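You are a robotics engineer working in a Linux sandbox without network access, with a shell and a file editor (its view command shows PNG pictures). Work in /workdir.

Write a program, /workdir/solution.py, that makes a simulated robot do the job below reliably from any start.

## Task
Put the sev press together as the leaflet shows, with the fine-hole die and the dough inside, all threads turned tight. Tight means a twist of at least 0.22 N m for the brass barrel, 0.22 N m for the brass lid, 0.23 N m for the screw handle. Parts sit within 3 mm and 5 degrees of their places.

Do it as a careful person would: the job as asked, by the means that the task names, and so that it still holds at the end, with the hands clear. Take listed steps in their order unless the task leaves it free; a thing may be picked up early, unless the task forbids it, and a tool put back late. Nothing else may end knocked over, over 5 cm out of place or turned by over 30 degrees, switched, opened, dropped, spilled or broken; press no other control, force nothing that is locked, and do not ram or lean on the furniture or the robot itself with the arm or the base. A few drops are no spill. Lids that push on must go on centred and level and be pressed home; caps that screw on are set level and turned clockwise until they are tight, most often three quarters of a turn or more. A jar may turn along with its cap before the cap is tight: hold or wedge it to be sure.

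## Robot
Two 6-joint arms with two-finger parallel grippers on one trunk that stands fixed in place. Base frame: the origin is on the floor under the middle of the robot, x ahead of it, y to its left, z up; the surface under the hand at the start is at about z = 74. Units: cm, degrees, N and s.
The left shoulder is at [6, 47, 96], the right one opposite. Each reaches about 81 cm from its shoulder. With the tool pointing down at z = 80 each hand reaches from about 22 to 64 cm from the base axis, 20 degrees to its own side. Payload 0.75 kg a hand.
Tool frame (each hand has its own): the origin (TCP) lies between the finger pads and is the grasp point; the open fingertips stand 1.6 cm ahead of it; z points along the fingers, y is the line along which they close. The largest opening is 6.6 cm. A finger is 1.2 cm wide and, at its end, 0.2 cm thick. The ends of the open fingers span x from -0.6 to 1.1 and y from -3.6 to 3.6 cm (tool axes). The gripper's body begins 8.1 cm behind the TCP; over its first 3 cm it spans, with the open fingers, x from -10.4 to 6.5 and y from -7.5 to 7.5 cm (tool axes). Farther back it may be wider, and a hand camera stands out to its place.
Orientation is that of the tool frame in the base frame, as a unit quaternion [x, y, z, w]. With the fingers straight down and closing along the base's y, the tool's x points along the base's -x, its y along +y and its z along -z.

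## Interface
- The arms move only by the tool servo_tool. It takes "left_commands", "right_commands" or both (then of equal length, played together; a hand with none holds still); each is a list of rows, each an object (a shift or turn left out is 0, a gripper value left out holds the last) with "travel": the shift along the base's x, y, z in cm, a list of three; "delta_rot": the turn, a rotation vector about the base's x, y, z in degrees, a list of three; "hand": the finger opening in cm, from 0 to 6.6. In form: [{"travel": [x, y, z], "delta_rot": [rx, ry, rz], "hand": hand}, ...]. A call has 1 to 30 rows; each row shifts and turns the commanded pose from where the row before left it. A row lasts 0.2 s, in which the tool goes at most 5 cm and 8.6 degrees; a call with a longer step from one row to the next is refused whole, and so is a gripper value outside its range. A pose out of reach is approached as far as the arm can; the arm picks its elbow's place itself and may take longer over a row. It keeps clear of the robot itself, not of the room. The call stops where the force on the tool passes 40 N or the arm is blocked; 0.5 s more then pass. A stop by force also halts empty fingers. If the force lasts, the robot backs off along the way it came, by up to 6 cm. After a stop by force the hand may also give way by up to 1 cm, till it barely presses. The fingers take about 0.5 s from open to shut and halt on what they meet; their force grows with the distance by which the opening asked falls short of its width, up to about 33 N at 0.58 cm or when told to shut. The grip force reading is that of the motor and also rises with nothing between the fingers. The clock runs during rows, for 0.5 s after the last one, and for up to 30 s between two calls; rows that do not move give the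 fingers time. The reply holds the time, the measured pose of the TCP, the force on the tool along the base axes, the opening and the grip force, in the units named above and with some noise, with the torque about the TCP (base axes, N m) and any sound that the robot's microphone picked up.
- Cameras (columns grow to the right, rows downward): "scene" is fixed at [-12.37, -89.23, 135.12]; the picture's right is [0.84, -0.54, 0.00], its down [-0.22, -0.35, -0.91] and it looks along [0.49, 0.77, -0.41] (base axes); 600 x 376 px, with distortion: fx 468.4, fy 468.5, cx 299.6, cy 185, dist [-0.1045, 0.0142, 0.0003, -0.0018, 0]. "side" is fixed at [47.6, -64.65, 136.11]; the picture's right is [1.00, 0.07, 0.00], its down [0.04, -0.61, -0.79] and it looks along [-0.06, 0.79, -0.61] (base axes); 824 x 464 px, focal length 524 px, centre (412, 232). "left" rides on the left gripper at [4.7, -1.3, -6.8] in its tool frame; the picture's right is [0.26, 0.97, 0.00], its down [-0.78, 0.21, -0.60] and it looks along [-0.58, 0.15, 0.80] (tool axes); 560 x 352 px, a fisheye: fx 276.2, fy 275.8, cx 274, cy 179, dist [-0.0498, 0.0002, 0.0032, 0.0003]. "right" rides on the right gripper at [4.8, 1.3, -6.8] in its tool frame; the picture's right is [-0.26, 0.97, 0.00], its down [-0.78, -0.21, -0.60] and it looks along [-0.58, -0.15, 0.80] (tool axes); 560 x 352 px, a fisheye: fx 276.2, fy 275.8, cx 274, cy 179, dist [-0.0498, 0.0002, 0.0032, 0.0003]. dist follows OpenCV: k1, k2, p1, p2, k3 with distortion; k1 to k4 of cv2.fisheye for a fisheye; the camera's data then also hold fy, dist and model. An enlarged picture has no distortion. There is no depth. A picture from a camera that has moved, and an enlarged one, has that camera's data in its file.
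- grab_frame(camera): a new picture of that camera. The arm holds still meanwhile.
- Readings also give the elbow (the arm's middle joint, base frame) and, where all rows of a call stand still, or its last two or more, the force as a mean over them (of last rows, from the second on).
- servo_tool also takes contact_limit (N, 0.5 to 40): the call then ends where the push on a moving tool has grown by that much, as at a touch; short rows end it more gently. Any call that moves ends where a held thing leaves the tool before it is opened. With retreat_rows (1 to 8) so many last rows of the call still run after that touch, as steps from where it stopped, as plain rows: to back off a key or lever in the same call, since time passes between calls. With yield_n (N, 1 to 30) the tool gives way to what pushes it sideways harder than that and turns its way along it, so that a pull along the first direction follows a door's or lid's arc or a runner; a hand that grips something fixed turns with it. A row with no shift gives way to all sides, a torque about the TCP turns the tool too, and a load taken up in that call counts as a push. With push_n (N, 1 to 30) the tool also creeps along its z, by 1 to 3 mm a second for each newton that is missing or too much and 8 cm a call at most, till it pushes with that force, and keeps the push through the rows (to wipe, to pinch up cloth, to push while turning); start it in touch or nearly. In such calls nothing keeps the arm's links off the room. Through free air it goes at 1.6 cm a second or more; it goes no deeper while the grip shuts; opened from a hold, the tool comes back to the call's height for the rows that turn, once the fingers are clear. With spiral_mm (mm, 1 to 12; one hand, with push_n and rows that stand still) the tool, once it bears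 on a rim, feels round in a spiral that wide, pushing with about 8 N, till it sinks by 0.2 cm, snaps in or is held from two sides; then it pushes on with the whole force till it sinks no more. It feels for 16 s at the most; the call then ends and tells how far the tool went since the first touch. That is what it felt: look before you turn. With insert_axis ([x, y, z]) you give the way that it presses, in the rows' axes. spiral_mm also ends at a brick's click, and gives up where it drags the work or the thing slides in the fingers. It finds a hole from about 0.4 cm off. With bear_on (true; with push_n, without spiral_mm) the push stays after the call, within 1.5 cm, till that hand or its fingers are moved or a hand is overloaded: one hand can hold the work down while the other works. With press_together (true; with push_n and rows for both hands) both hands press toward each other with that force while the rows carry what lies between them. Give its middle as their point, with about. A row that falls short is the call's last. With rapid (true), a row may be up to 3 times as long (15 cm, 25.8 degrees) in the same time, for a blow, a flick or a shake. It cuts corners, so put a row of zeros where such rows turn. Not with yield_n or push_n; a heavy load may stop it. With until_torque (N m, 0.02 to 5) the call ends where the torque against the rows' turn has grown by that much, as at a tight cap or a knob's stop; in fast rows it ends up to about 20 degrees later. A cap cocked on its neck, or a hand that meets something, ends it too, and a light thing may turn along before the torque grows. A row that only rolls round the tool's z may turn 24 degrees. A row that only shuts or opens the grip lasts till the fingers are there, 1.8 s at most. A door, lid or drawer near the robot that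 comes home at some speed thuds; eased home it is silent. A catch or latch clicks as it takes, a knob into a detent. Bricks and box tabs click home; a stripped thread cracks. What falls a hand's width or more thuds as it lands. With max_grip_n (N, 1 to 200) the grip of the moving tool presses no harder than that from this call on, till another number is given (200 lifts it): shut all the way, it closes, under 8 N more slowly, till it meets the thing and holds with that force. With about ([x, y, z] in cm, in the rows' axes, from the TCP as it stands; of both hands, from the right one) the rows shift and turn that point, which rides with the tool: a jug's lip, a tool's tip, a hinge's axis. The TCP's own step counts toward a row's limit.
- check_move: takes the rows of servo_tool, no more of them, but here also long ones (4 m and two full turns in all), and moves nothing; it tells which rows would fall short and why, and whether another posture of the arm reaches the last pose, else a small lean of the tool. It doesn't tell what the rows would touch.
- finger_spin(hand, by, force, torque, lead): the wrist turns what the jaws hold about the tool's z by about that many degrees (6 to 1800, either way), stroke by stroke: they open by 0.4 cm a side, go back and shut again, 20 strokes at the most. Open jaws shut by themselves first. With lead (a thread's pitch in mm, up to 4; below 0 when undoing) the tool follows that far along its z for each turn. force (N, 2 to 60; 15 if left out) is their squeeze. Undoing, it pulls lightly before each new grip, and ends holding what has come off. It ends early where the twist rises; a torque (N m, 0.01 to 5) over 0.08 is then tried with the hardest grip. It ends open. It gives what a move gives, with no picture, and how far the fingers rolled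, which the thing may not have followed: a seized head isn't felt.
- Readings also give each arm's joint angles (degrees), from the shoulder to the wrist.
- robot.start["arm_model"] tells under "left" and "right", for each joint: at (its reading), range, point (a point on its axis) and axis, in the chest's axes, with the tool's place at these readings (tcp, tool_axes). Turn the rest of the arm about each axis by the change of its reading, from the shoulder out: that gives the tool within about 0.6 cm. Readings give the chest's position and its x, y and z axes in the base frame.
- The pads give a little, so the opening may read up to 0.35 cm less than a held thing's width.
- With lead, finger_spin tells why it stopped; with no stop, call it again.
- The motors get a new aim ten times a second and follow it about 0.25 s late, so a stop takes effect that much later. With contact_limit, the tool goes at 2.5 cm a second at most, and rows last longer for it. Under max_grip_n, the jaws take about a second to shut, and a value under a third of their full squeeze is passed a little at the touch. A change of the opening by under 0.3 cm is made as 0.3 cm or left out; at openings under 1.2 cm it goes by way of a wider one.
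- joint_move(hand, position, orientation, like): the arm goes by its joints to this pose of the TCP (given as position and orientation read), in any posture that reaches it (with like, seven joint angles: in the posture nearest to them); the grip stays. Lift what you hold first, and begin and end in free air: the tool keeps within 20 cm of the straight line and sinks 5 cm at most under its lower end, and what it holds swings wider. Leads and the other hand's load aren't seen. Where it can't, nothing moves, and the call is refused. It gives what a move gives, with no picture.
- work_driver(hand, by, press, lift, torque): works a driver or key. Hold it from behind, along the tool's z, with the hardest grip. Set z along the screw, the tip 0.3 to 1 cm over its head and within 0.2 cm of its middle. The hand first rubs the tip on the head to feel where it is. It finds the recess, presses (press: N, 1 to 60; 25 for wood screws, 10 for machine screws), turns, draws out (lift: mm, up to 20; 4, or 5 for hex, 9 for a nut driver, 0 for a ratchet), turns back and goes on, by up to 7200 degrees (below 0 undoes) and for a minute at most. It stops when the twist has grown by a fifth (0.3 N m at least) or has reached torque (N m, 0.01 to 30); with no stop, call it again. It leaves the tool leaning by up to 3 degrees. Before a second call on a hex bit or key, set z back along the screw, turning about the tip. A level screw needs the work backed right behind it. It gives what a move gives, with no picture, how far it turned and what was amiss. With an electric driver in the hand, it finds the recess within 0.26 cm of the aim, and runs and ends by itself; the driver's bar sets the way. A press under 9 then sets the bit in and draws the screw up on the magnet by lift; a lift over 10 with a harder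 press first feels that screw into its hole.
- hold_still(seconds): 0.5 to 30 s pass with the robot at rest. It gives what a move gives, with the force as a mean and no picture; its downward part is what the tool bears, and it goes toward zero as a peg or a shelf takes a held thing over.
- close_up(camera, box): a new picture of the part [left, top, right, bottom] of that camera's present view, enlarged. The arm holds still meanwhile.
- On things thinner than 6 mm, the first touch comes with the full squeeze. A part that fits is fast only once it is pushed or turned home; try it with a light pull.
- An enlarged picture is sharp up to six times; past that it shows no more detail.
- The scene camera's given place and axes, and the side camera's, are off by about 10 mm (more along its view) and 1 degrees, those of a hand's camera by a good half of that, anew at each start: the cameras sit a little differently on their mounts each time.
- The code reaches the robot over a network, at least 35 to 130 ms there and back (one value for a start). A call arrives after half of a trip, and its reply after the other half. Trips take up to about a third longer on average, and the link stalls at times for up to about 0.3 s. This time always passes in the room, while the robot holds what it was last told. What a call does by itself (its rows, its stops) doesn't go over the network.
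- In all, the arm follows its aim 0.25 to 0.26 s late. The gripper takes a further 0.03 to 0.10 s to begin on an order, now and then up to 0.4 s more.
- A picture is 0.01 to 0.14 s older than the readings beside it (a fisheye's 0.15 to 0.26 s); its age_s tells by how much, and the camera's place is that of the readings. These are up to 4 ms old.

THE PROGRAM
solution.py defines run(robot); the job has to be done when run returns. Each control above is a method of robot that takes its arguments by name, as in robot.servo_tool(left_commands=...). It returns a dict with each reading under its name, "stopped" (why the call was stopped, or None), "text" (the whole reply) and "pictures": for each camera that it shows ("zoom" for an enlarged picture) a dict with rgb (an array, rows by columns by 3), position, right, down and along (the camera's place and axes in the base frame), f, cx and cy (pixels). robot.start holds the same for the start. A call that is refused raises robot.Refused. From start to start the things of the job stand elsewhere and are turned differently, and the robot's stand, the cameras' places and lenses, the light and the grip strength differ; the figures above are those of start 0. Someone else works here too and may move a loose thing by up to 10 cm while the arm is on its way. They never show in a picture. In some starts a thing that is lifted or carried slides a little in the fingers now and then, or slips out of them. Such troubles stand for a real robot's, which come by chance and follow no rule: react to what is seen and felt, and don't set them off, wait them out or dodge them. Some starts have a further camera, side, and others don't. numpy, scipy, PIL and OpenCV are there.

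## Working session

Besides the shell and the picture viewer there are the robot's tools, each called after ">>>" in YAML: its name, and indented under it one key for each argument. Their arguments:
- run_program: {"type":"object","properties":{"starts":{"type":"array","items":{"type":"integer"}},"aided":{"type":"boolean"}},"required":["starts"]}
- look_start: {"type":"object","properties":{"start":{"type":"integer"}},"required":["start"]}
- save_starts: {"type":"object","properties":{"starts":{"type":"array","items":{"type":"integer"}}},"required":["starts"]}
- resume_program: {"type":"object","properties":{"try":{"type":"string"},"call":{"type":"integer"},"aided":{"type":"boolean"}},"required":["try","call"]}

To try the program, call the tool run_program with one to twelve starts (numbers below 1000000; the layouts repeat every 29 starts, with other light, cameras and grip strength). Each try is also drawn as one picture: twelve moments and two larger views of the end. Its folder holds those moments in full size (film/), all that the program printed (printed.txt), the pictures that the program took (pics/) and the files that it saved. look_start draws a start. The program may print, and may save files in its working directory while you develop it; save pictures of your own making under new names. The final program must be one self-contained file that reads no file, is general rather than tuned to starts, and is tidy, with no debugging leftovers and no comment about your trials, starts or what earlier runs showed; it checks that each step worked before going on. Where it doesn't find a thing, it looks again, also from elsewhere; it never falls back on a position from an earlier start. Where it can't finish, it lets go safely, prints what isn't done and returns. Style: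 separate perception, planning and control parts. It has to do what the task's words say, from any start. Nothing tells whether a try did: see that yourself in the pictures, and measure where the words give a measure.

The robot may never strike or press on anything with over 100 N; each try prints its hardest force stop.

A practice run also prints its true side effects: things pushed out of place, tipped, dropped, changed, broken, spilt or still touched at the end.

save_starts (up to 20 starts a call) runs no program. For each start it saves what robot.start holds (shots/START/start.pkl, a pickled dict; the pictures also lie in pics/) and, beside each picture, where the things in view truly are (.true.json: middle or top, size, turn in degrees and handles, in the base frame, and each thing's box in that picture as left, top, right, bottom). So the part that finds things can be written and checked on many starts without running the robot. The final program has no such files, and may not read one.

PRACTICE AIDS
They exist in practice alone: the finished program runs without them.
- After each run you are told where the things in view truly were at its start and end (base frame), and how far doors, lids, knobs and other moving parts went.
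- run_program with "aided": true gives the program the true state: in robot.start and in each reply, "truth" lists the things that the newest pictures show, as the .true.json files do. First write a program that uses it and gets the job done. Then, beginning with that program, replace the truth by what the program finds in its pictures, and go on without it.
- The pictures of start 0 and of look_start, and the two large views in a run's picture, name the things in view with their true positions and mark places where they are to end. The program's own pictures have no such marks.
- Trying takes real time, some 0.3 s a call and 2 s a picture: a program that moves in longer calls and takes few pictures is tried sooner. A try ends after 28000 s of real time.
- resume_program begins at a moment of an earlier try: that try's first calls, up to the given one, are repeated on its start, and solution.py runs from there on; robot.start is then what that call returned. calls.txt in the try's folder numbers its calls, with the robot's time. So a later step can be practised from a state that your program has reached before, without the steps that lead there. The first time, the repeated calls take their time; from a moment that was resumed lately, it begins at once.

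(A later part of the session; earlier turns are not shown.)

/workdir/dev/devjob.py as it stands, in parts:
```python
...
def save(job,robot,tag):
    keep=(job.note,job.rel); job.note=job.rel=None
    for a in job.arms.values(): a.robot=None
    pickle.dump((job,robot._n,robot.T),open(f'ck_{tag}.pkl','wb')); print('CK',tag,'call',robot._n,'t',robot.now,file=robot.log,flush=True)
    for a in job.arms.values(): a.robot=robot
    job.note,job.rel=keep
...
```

View /workdir/runs/054_start174/film.png

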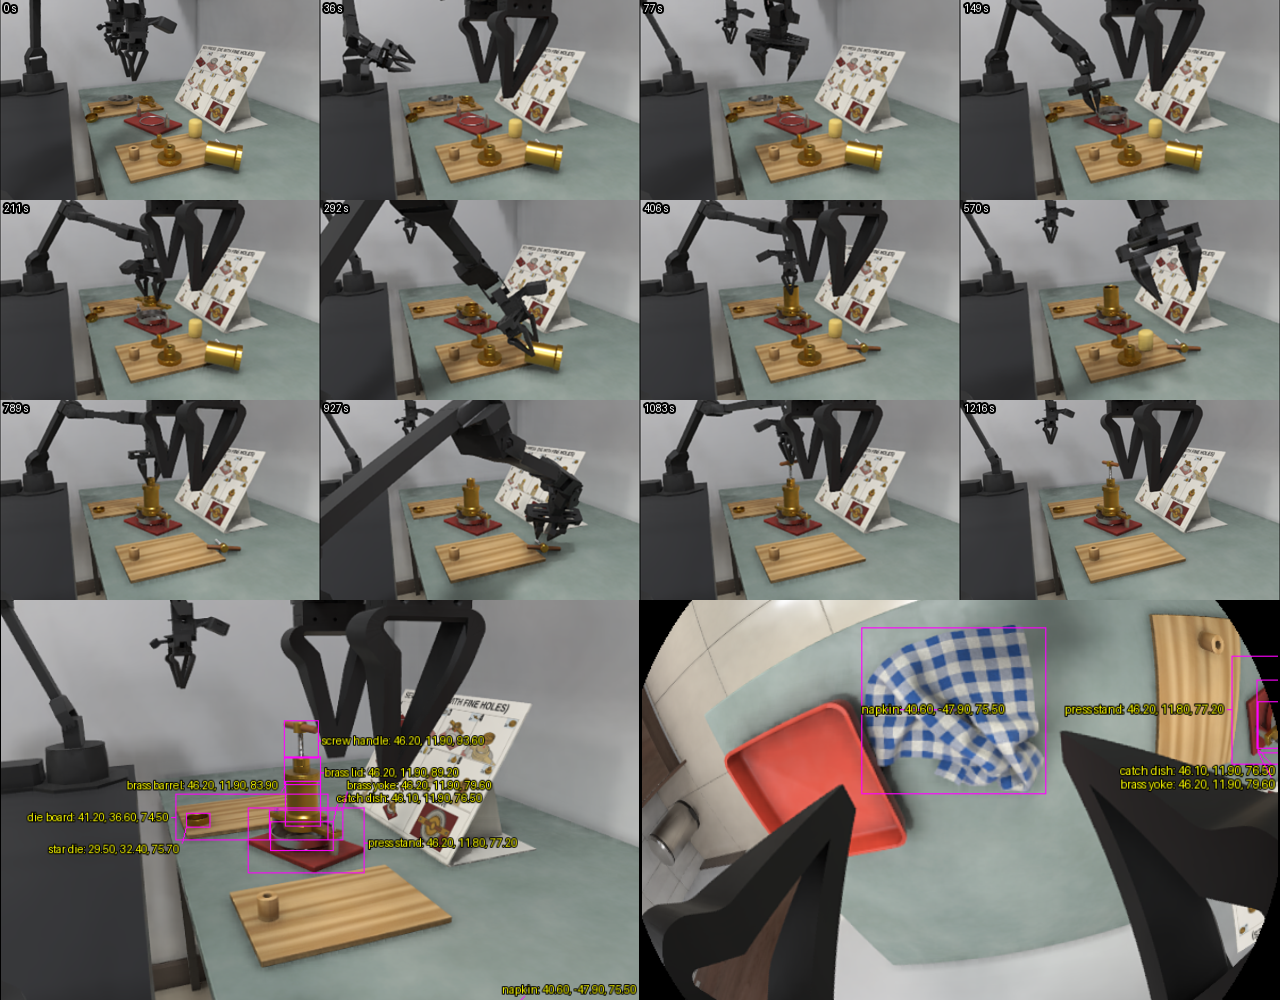

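```bash
cd /workdir; cat dev/tw.py; grep -c joint_move runs/054*/calls.txt runs/053_start166/calls.txt; ls runs/054_start174 runs/054_start174/film
```

```text
"""true turn of each thread from release to the end: tw.py glob"""
from offv import *
import re
for d in sorted(glob.glob(f'/workdir/runs/{sys.argv[1]}_*')):
    if not glob.glob(d+'/ck_*'): continue
    run=os.path.basename(d); L=looks(run); calls=sorted(L); first={}; part=None; tight={}
    for l in open(d+'/log.txt'):
        w=l.split()
        if w[0]=='CK': part=w[1]
        elif w[1]=='stroke' and part not in first: first[part]=max(c for c in calls if c<=int(w[0]))
        elif w[1]=='tight': tight[part]=min([c for c in calls if c>int(w[0])] or [calls[-1]])
    out=[]
    for n,below in (('barrel','yoke'),('lid','barrel'),('handle','lid')):
        if n in first and n in tight:
            y=lambda c:L[c].T[N[n]]['yaw']-L[c].T[N[below]]['yaw']
            out.append(f"{n[:3]} {wrap(y(first[n])-y(tight[n])):4.0f} {wrap(y(first[n])-y(calls[-1])):4.0f}")
    print(run.ljust(13),*out,sep=' | ')
runs/054_start172/calls.txt:10
runs/054_start173/calls.txt:1
runs/054_start174/calls.txt:0
runs/054_start175/calls.txt:6
runs/054_start176/calls.txt:1
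runs/054_start177/calls.txt:1
runs/053_start166/calls.txt:4
runs/054_start174:
calls.txt
film
film.png
pics
printed.txt
solution.py

runs/054_start174/film:
00_0s.png
01_36s.png
02_77s.png
03_149s.png
04_211s.png
05_292s.png
06_406s.png
07_570s.png
08_789s.png
09_927s.png
10_1083s.png
11_1216s.png
```

>>> run_program:
  starts: [178,179,180,181,182,183]

```text
start 178: the program ran to its end; ended at 1897 s after 1059 calls; force stops 0; side effects: none; picture: runs/055_start178/film.png
truly, at the start (base frame, cm): press stand middle [48.6, 5.1, 77.2], turned -83.0 degrees; catch dish middle [48.0, 32.5, 76.3], turned -90.0 degrees; brass yoke middle [59.5, 29.0, 76.2], turned -90.0 degrees; fine-hole die middle [34.0, 8.9, 74.7], turned 3.0 degrees; dough roll middle [32.2, -24.2, 76.8], turned -16.0 degrees; brass piston middle [47.0, -17.0, 76.7], turned -90.0 degrees; brass barrel middle [58.0, -35.8, 77.0], turned -73.0 degrees; brass lid middle [46.3, -26.5, 77.0], turned -90.0 degrees; screw handle middle [35.1, -9.0, 75.2], turned -94.0 degrees; barrel board middle [47.5, -22.0, 76.1], turned -90.0 degrees; star die middle [36.7, 25.0, 75.7], turned -90.0 degrees; die board middle [48.5, 29.0, 74.5], turned -90.0 degrees
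truly, at the end (base frame, cm): press stand middle [48.6, 5.1, 77.2], turned -83.0 degrees; catch dish middle [48.6, 5.2, 76.5], turned -40.0 degrees; brass yoke middle [48.6, 5.1, 79.6], turned -84.0 degrees; fine-hole die middle [48.7, 5.2, 81.0], turned -55.0 degrees; dough roll middle [48.7, 5.0, 83.3], turned 162.0 degrees; brass piston middle [48.6, 5.1, 87.8], turned 2.0 degrees; brass barrel middle [48.6, 5.1, 83.9], turned -117.0 degrees; brass lid middle [48.6, 5.1, 89.2], turned -139.0 degrees; screw handle middle [48.6, 5.1, 93.6], turned 105.0 degrees; napkin middle [45.7, -57.9, 75.5], its own corners [[48.2, -55.4, 74.0], [52.6, -61.4, 75.9], [47.0, -71.0, 74.1], [34.5, -48.9, 74.1]], 38% lying open; star die middle [36.7, 25.0, 75.7], turned -90.0 degrees; die board middle [48.5, 29.0, 74.5], turned -90.0 degrees; barrel board middle [47.5, -22.0, 76.1], turned -90.0 degrees
Trying again: the dough could not be brought over its place.
The press is put together.

start 179: the program ran to its end; ended at 1256 s after 719 calls; force stops 0; side effects: none; picture: runs/055_start179/film.png
truly, at the start (base frame, cm): press stand middle [43.2, -4.9, 77.2], turned -84.0 degrees; catch dish middle [41.9, 21.8, 76.3], turned -89.0 degrees; brass yoke middle [53.4, 18.4, 76.2], turned -89.0 degrees; fine-hole die middle [41.8, 11.4, 75.7], turned -157.0 degrees; dough roll middle [55.5, -4.3, 76.8], turned -49.0 degrees; brass piston middle [42.2, -27.7, 76.7], turned -92.0 degrees; brass barrel middle [50.6, -28.9, 78.0], turned -109.0 degrees; brass lid middle [41.2, -37.2, 77.0], turned -92.0 degrees; screw handle middle [32.8, -7.7, 75.2], turned -136.0 degrees; star die middle [30.6, 14.2, 75.7], turned -89.0 degrees; die board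 middle [42.4, 18.3, 74.5], turned -89.0 degrees; barrel board middle [42.5, -32.7, 76.1], turned -92.0 degrees; leaflet middle [74.1, -7.2, 87.3], turned -87.0 degrees
truly, at the end (base frame, cm): press stand middle [43.1, -4.9, 77.2], turned -84.0 degrees; catch dish middle [43.1, -4.9, 76.5], turned -5.0 degrees; brass yoke middle [43.1, -4.9, 79.6], turned -84.0 degrees; fine-hole die middle [43.1, -4.9, 81.0], turned -100.0 degrees; dough roll middle [43.0, -4.7, 83.3], turned -100.0 degrees; brass piston middle [43.1, -5.0, 87.8], turned 59.0 degrees; brass barrel middle [43.1, -4.9, 83.9], turned -169.0 degrees; brass lid middle [43.1, -4.9, 89.2], turned 129.0 degrees; screw handle middle [43.1, -4.9, 93.6], turned 75.0 degrees; barrel board middle [42.5, -32.7, 76.1], turned -92.0 degrees; napkin middle [40.6, -67.9, 75.5], its own corners [[43.2, -65.4, 74.0], [47.6, -71.4, 75.9], [42.0, -81.0, 74.1], [29.5, -58.9, 74.1]], 38% lying open; die board middle [42.4, 18.3, 74.5], turned -89.0 degrees; star die middle [30.6, 14.2, 75.7], turned -89.0 degrees
The press is put together.

start 180: the program ran to its end; ended at 1096 s after 595 calls; force stops 0; side effects: none; picture: runs/055_start180/film.png
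truly, at the start (base frame, cm): press stand middle [43.7, 9.5, 77.2], turned -111.0 degrees; catch dish middle [43.0, 37.5, 76.3], turned -90.0 degrees; brass yoke middle [54.5, 34.0, 76.2], turned -90.0 degrees; fine-hole die middle [32.1, 47.2, 75.2], turned -167.0 degrees; dough roll middle [27.3, 0.2, 76.8], turned 77.0 degrees; brass piston middle [42.0, -12.0, 76.7], turned -90.0 degrees; brass barrel middle [42.6, -31.7, 77.0], turned -21.0 degrees; brass lid middle [41.3, -21.5, 77.0], turned -90.0 degrees; screw handle middle [26.1, -12.3, 75.0], turned 145.0 degrees; star die middle [31.7, 30.0, 75.7], turned -90.0 degrees; barrel board middle [42.5, -17.0, 76.1], turned -90.0 degrees; die board middle [43.5, 34.0, 74.5], turned -90.0 degrees; leaflet middle [70.4, 10.1, 87.3], turned -91.0 degrees
truly, at the end (base frame, cm): press stand middle [43.7, 9.5, 77.2], turned -112.0 degrees; catch dish middle [43.8, 9.4, 76.5], turned 38.0 degrees; brass yoke middle [43.7, 9.6, 79.6], turned 68.0 degrees; fine-hole die middle [43.7, 9.6, 81.0], turned 16.0 degrees; dough roll middle [43.7, 9.4, 83.3], turned -153.0 degrees; brass piston middle [43.7, 9.5, 87.8], turned -110.0 degrees; brass barrel middle [43.7, 9.6, 83.9], turned -148.0 degrees; brass lid middle [43.7, 9.6, 89.2], turned -179.0 degrees; screw handle middle [43.7, 9.6, 93.6], turned 101.0 degrees; napkin middle [40.7, -52.9, 75.5], its own corners [[43.2, -50.4, 74.0], [47.6, -56.4, 75.9], [42.0, -66.0, 74.1], [29.5, -43.9, 74.1]], 38% lying open; star die middle [31.7, 30.0, 75.7], turned -90.0 degrees; die board middle [43.5, 34.0, 74.5], turned -90.0 degrees; barrel board middle [42.5, -17.0, 76.1], turned -90.0 degrees
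Trying again: the piston is not where it was.
The press is put together.

start 181: the program ran to its end; ended at 1148 s after 621 calls; force stops 0; side effects: none; picture: runs/055_start181/film.png
truly, at the start (base frame, cm): press stand middle [39.4, 5.5, 77.2], turned -84.0 degrees; catch dish middle [38.0, 32.5, 76.3], turned -90.0 degrees; brass yoke middle [55.7, 35.3, 75.9], turned -68.0 degrees; fine-hole die middle [26.0, 6.2, 74.7], turned 124.0 degrees; dough roll middle [38.7, -33.8, 76.8], turned 29.0 degrees; brass piston middle [37.0, -17.0, 76.7], turned -90.0 degrees; brass barrel middle [60.2, -31.3, 77.0], turned 0.0 degrees; brass lid middle [36.3, -26.5, 77.0], turned -90.0 degrees; screw handle middle [50.2, -16.5, 76.2], turned -120.0 degrees; barrel board middle [37.5, -22.0, 76.1], turned -90.0 degrees; star die middle [26.7, 25.0, 75.7], turned -90.0 degrees; die board middle [38.5, 29.0, 74.5], turned -90.0 degrees; leaflet middle [69.7, 1.7, 87.3], turned -81.0 degrees
truly, at the end (base frame, cm): press stand middle [39.4, 5.5, 77.2], turned -84.0 degrees; catch dish middle [39.5, 5.5, 76.5], turned 74.0 degrees; brass yoke middle [39.4, 5.6, 79.6], turned -84.0 degrees; fine-hole die middle [39.4, 5.6, 81.0], turned 130.0 degrees; dough roll middle [39.3, 5.5, 83.3], turned -73.0 degrees; brass piston middle [39.3, 5.6, 87.8], turned 131.0 degrees; brass barrel middle [39.4, 5.6, 83.9], turned 93.0 degrees; brass lid middle [39.4, 5.6, 89.2], turned 128.0 degrees; screw handle middle [39.4, 5.6, 93.6], turned 64.0 degrees; napkin middle [35.7, -57.9, 75.5], its own corners [[38.2, -55.4, 74.0], [42.6, -61.4, 75.9], [37.0, -71.0, 74.1], [24.5, -48.9, 74.1]], 38% lying open; die board middle [38.5, 29.0, 74.5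], turned -90.0 degrees; star die middle [26.7, 25.0, 75.7], turned -90.0 degrees; barrel board middle [37.5, -22.0, 76.1], turned -90.0 degrees
Trying again: the die is not where it was.
The press is put together.

start 182: the program ran to its end; ended at 1175 s after 618 calls; force stops 0; side effects: none; picture: runs/055_start182/film.png
truly, at the start (base frame, cm): press stand middle [47.3, 12.3, 77.2], turned -121.0 degrees; catch dish middle [42.1, 42.8, 76.3], turned -85.0 degrees; brass yoke middle [54.5, 37.1, 76.2], turned 91.0 degrees; fine-hole die middle [40.3, 28.5, 75.7], turned 15.0 degrees; dough roll middle [28.3, 13.3, 76.8], turned -154.0 degrees; brass piston middle [41.7, -7.4, 76.7], turned -91.0 degrees; brass barrel middle [63.3, -14.0, 77.0], turned 7.0 degrees; brass lid middle [40.8, -16.9, 77.0], turned -91.0 degrees; screw handle middle [29.1, -19.7, 75.5], turned -119.0 degrees; barrel board middle [42.1, -12.4, 76.1], turned -91.0 degrees; star die middle [31.5, 34.4, 75.7], turned -85.0 degrees; die board middle [42.9, 39.4, 74.5], turned -85.0 degrees
truly, at the end (base frame, cm): press stand middle [47.3, 12.3, 77.2], turned -121.0 degrees; catch dish middle [47.3, 12.2, 76.5], turned 68.0 degrees; brass yoke middle [47.3, 12.3, 79.6], turned -121.0 degrees; dough roll middle [47.2, 12.3, 83.3], turned 99.0 degrees; brass piston middle [47.2, 12.2, 87.8], turned -100.0 degrees; brass barrel middle [47.3, 12.3, 83.9], turned 14.0 degrees; brass lid middle [47.3, 12.3, 89.2], turned 176.0 degrees; screw handle middle [47.3, 12.3, 93.6], turned 123.0 degrees; napkin middle [40.6, -47.9, 75.5], its own corners [[43.2, -45.4, 74.0], [47.6, -51.4, 75.9], [42.0, -61.0, 74.1], [29.5, -38.9, 74.1]], 38% lying open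; star die middle [31.5, 34.4, 75.7], turned -85.0 degrees; die board middle [42.9, 39.4, 74.5], turned -85.0 degrees
The press is put together.

start 183: the program ran to its end; ended at 1315 s after 748 calls; force stops 0; side effects: none; picture: runs/055_start183/film.png
truly, at the start (base frame, cm): press stand middle [41.4, -3.4, 77.2], turned -101.0 degrees; catch dish middle [38.0, 27.5, 76.3], turned -90.0 degrees; brass yoke middle [44.6, 15.7, 76.2], turned -5.0 degrees; fine-hole die middle [27.1, 7.5, 74.7], turned 125.0 degrees; dough roll middle [45.6, -41.1, 76.8], turned -127.0 degrees; brass piston middle [37.0, -22.0, 76.7], turned -90.0 degrees; brass barrel middle [57.0, -47.9, 77.0], turned 102.0 degrees; brass lid middle [36.3, -31.5, 77.0], turned -90.0 degrees; screw handle middle [22.7, -19.0, 75.0], turned 7.0 degrees; star die middle [26.7, 20.0, 75.7], turned -90.0 degrees; die board middle [38.5, 24.0, 74.5], turned -90.0 degrees; barrel board middle [37.5, -27.0, 76.1], turned -90.0 degrees; leaflet middle [69.3, 0.0, 87.3], turned -98.0 degrees
truly, at the end (base frame, cm): press stand middle [41.4, -3.4, 77.2], turned -102.0 degrees; catch dish middle [41.4, -3.4, 76.5], turned 71.0 degrees; brass yoke middle [41.4, -3.5, 79.6], turned 78.0 degrees; dough roll middle [41.6, -3.4, 83.3], turned 67.0 degrees; brass piston middle [41.5, -3.5, 87.8], turned 63.0 degrees; brass barrel middle [41.4, -3.5, 83.9], turned -31.0 degrees; brass lid middle [41.4, -3.5, 89.2], turned 132.0 degrees; screw handle middle [41.4, -3.5, 93.6], turned -178.0 degrees; napkin middle [35.6, -62.9, 75.5], its own corners [[38.2, -60.4, 74.0], [42.6, -66.4, 75.9], [37.0, -76.0, 74.1], [24.5, -53.9, 74.1]], 38% lying open; barrel board middle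 [37.5, -27.0, 76.1], turned -90.0 degrees; die board middle [38.5, 24.0, 74.5], turned -90.0 degrees; star die middle [26.7, 20.0, 75.7], turned -90.0 degrees
Trying again: the die left the fingers.
The press is put together.
```

```bash
cd /workdir; cmp solution.py dev/solution_054.py && echo same; cat runs/04[0-7]*/printed.txt runs/05[3-5]*/printed.txt | grep -a "Trying again\|Also" | sed 's/^[0-9]* //' | sort | uniq -c | sort -rn; grep -al "brought over" runs/*/printed.txt; cat dev/mp.py; ls runs/055_start183/pics | grep png | sed -n 25,75p | tr '\n' ' '; echo; ls runs/055_start182/pics | grep png | sed -n 25,60p | tr '\n' ' '
```

```text
same
     13 Trying again: there is no way to take the barrel.
      7 Trying again: there is no way to take the handle.
      4 Trying again: the dish is not where it was.
      3 Trying again: the yoke left the fingers.
      3 Trying again: the dough could not be brought over its place.
      2 Trying again: the piston is not where it was.
      2 Trying again: the lid left the fingers.
      2 Trying again: the handle left the fingers.
      2 Trying again: the dough is not where it was.
      2 Trying again: the dish would not go in.
      2 Trying again: the dish left the fingers.
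      2 Trying again: the dish is not in its place.
      2 Trying again: the die is not where it was.
      1 Trying again: the right arm was stopped on its way.
      1 Trying again: the press is not where it was.
      1 Trying again: the piston can not be put in as it is held.
      1 Trying again: the handle would not go in.
      1 Trying again: the dough left the fingers.
      1 Trying again: the die left the fingers.
      1 Trying again: the die is not in its place.
      1 Trying again: the barrel left the fingers.
      1 Trying again: the barrel is not where it was.
      1 Trying again: the barrel is not seen to be down.
runs/039_start21/printed.txt
runs/039_start26/printed.txt
runs/044_start117/printed.txt
runs/054_start174/printed.txt
runs/055_start178/printed.txt
"""montage of a run's own pictures: mp.py RUN from to [step]"""
import sys,glob,os
from PIL import Image,ImageDraw
run,a,b=sys.argv[1],int(sys.argv[2]),int(sys.argv[3]); step=int(sys.argv[4]) if len(sys.argv)>4 else 1
fs=sorted((int(os.path.basename(f).split('_')[0]),f) for f in glob.glob(f'/workdir/runs/{run}/pics/*.png'))
fs=[x for x in fs if a<=x[0]<=b][::step][:36]; W,H=320,201; C=5
M=Image.new('RGB',(W*C,H*((len(fs)+C-1)//C)))
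for i,(n,f) in enumerate(fs):
    im=Image.open(f).convert('RGB').resize((W,H)); ImageDraw.Draw(im).text((3,3),os.path.basename(f),fill=(255,255,0)); M.paste(im,(i%C*W,i//C*H))
M.save('/workdir/m.jpg',quality=88)
058_right.png 063_left.png 067_left.png 071_left.png 076_left.png 081_left.png 087_left.png 099_left.png 104_left.png 110_left.png 117_left.png 129_left.png 133_left.png 136_left.png 156_left.png 160_left.png 163_left.png 176_right.png 178_right.png 181_right.png 185_left.png 187_left.png 190_left.png 194_right.png 197_right.png 204_right.png 207_right.png 209_right.png 217_right.png 225_right.png 229_right.png 232_right.png 243_right.png 248_right.png 251_right.png 254_right.png 271_right.png 273_right.png 288_right.png 304_right.png 321_right.png 336_right.png 339_right.png 342_right.png 347_right.png 354_right.png 362_right.png 365_right.png 383_right.png 386_right.png 389_right.png 
056_right.png 061_left.png 066_left.png 073_left.png 083_left.png 086_left.png 090_left.png 098_left.png 103_left.png 105_left.png 118_left.png 124_left.png 126_left.png 130_left.png 140_left.png 143_left.png 145_left.png 149_left.png 153_left.png 155_left.png 157_left.png 171_left.png 176_right.png 181_right.png 186_right.png 189_right.png 198_right.png 200_right.png 204_right.png 211_right.png 213_right.png 215_right.png 229_right.png 234_left.png 252_left.png 266_left.png 
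```

```bash
cd /workdir && python - <<'E'
from PIL import Image,ImageDraw
sets=[('055_start182',['153_left','157_left','171_left','215_right']),('055_start183',['209_right','217_right','232_right','243_right']),('055_start183',['248_right','251_right','254_right','271_right'])]
W,H=480,302; M=Image.new('RGB',(W*4,H*3))
for r,(run,fs) in enumerate(sets):
    for c,f in enumerate(fs):
        im=Image.open(f'runs/{run}/pics/{f}.png').convert('RGB').resize((W,H)); ImageDraw.Draw(im).text((3,3),run[4:]+' '+f,fill=(255,255,0)); M.paste(im,(c*W,r*H))
M.save('die_check.jpg',quality=90)
E
python -c "import ast;ast.parse(open('solution.py').read())" && grep -nE "DEV|pickle|open\(|/workdir|sys\.path" solution.py | head; grep -nE "^(import|from) " solution.py
```

```text
9:import contextlib
10:import functools
11:import itertools
12:import math
14:import cv2
15:import numpy as np
16:from scipy import ndimage
17:from scipy.spatial.transform import Rotation
```

View /workdir/die_check.jpg

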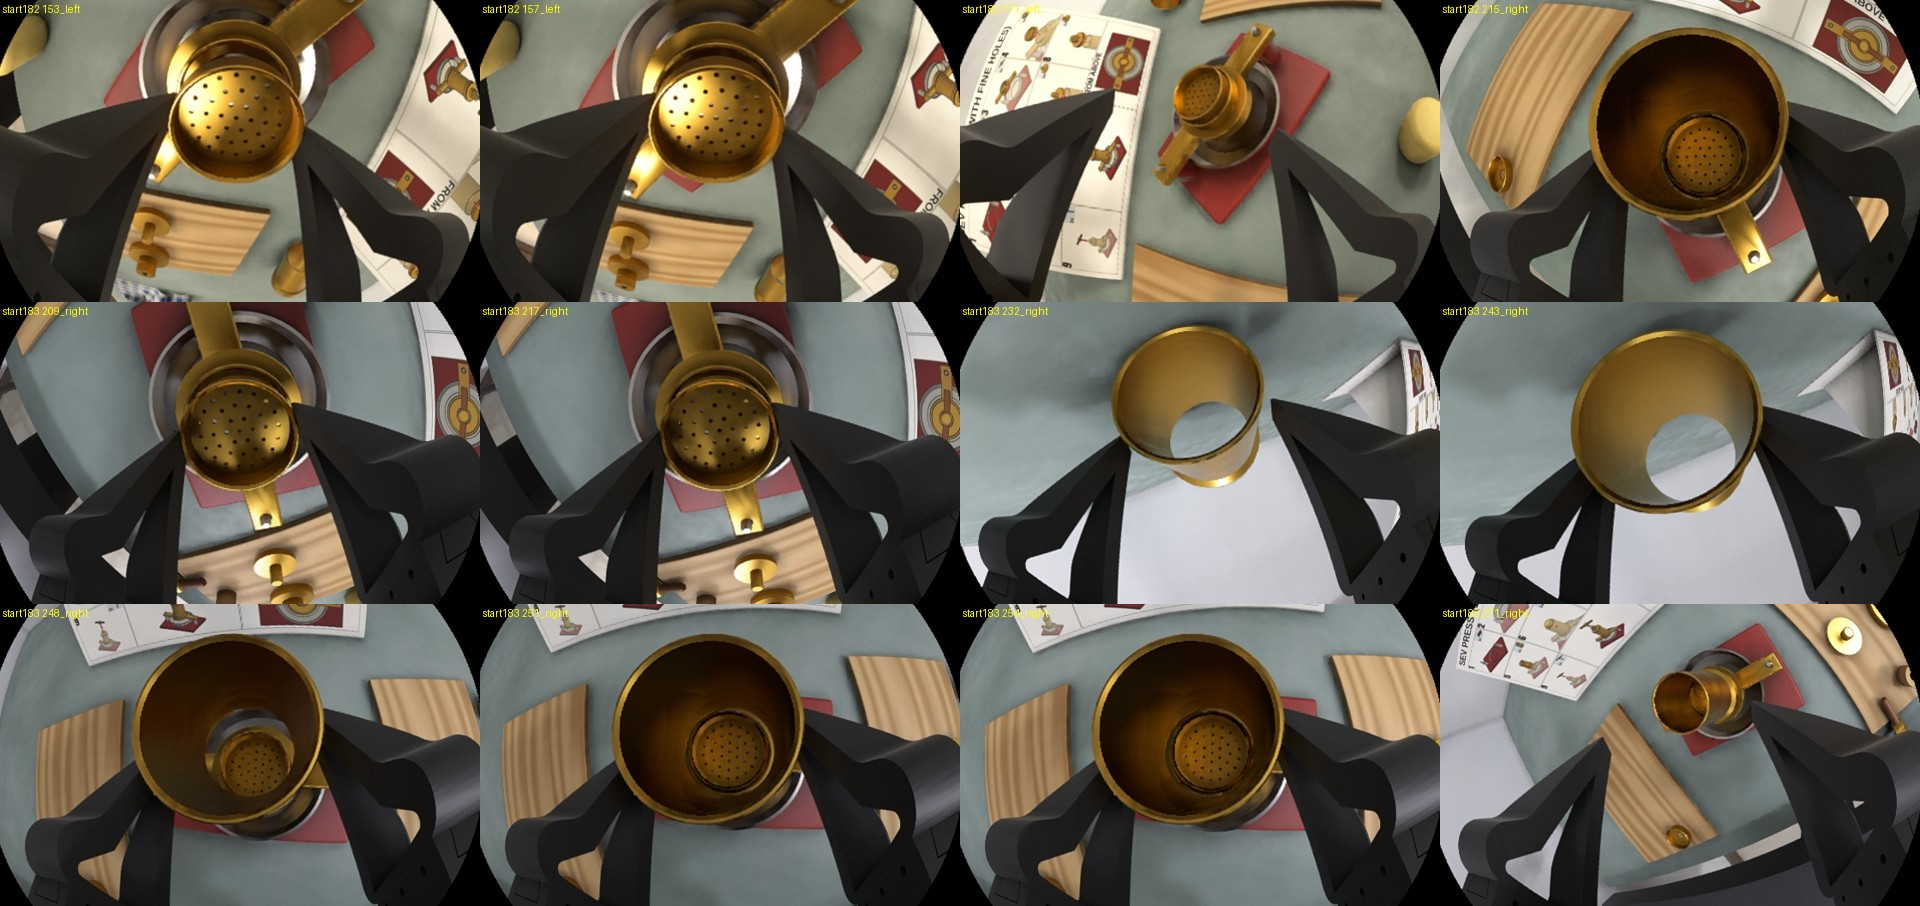

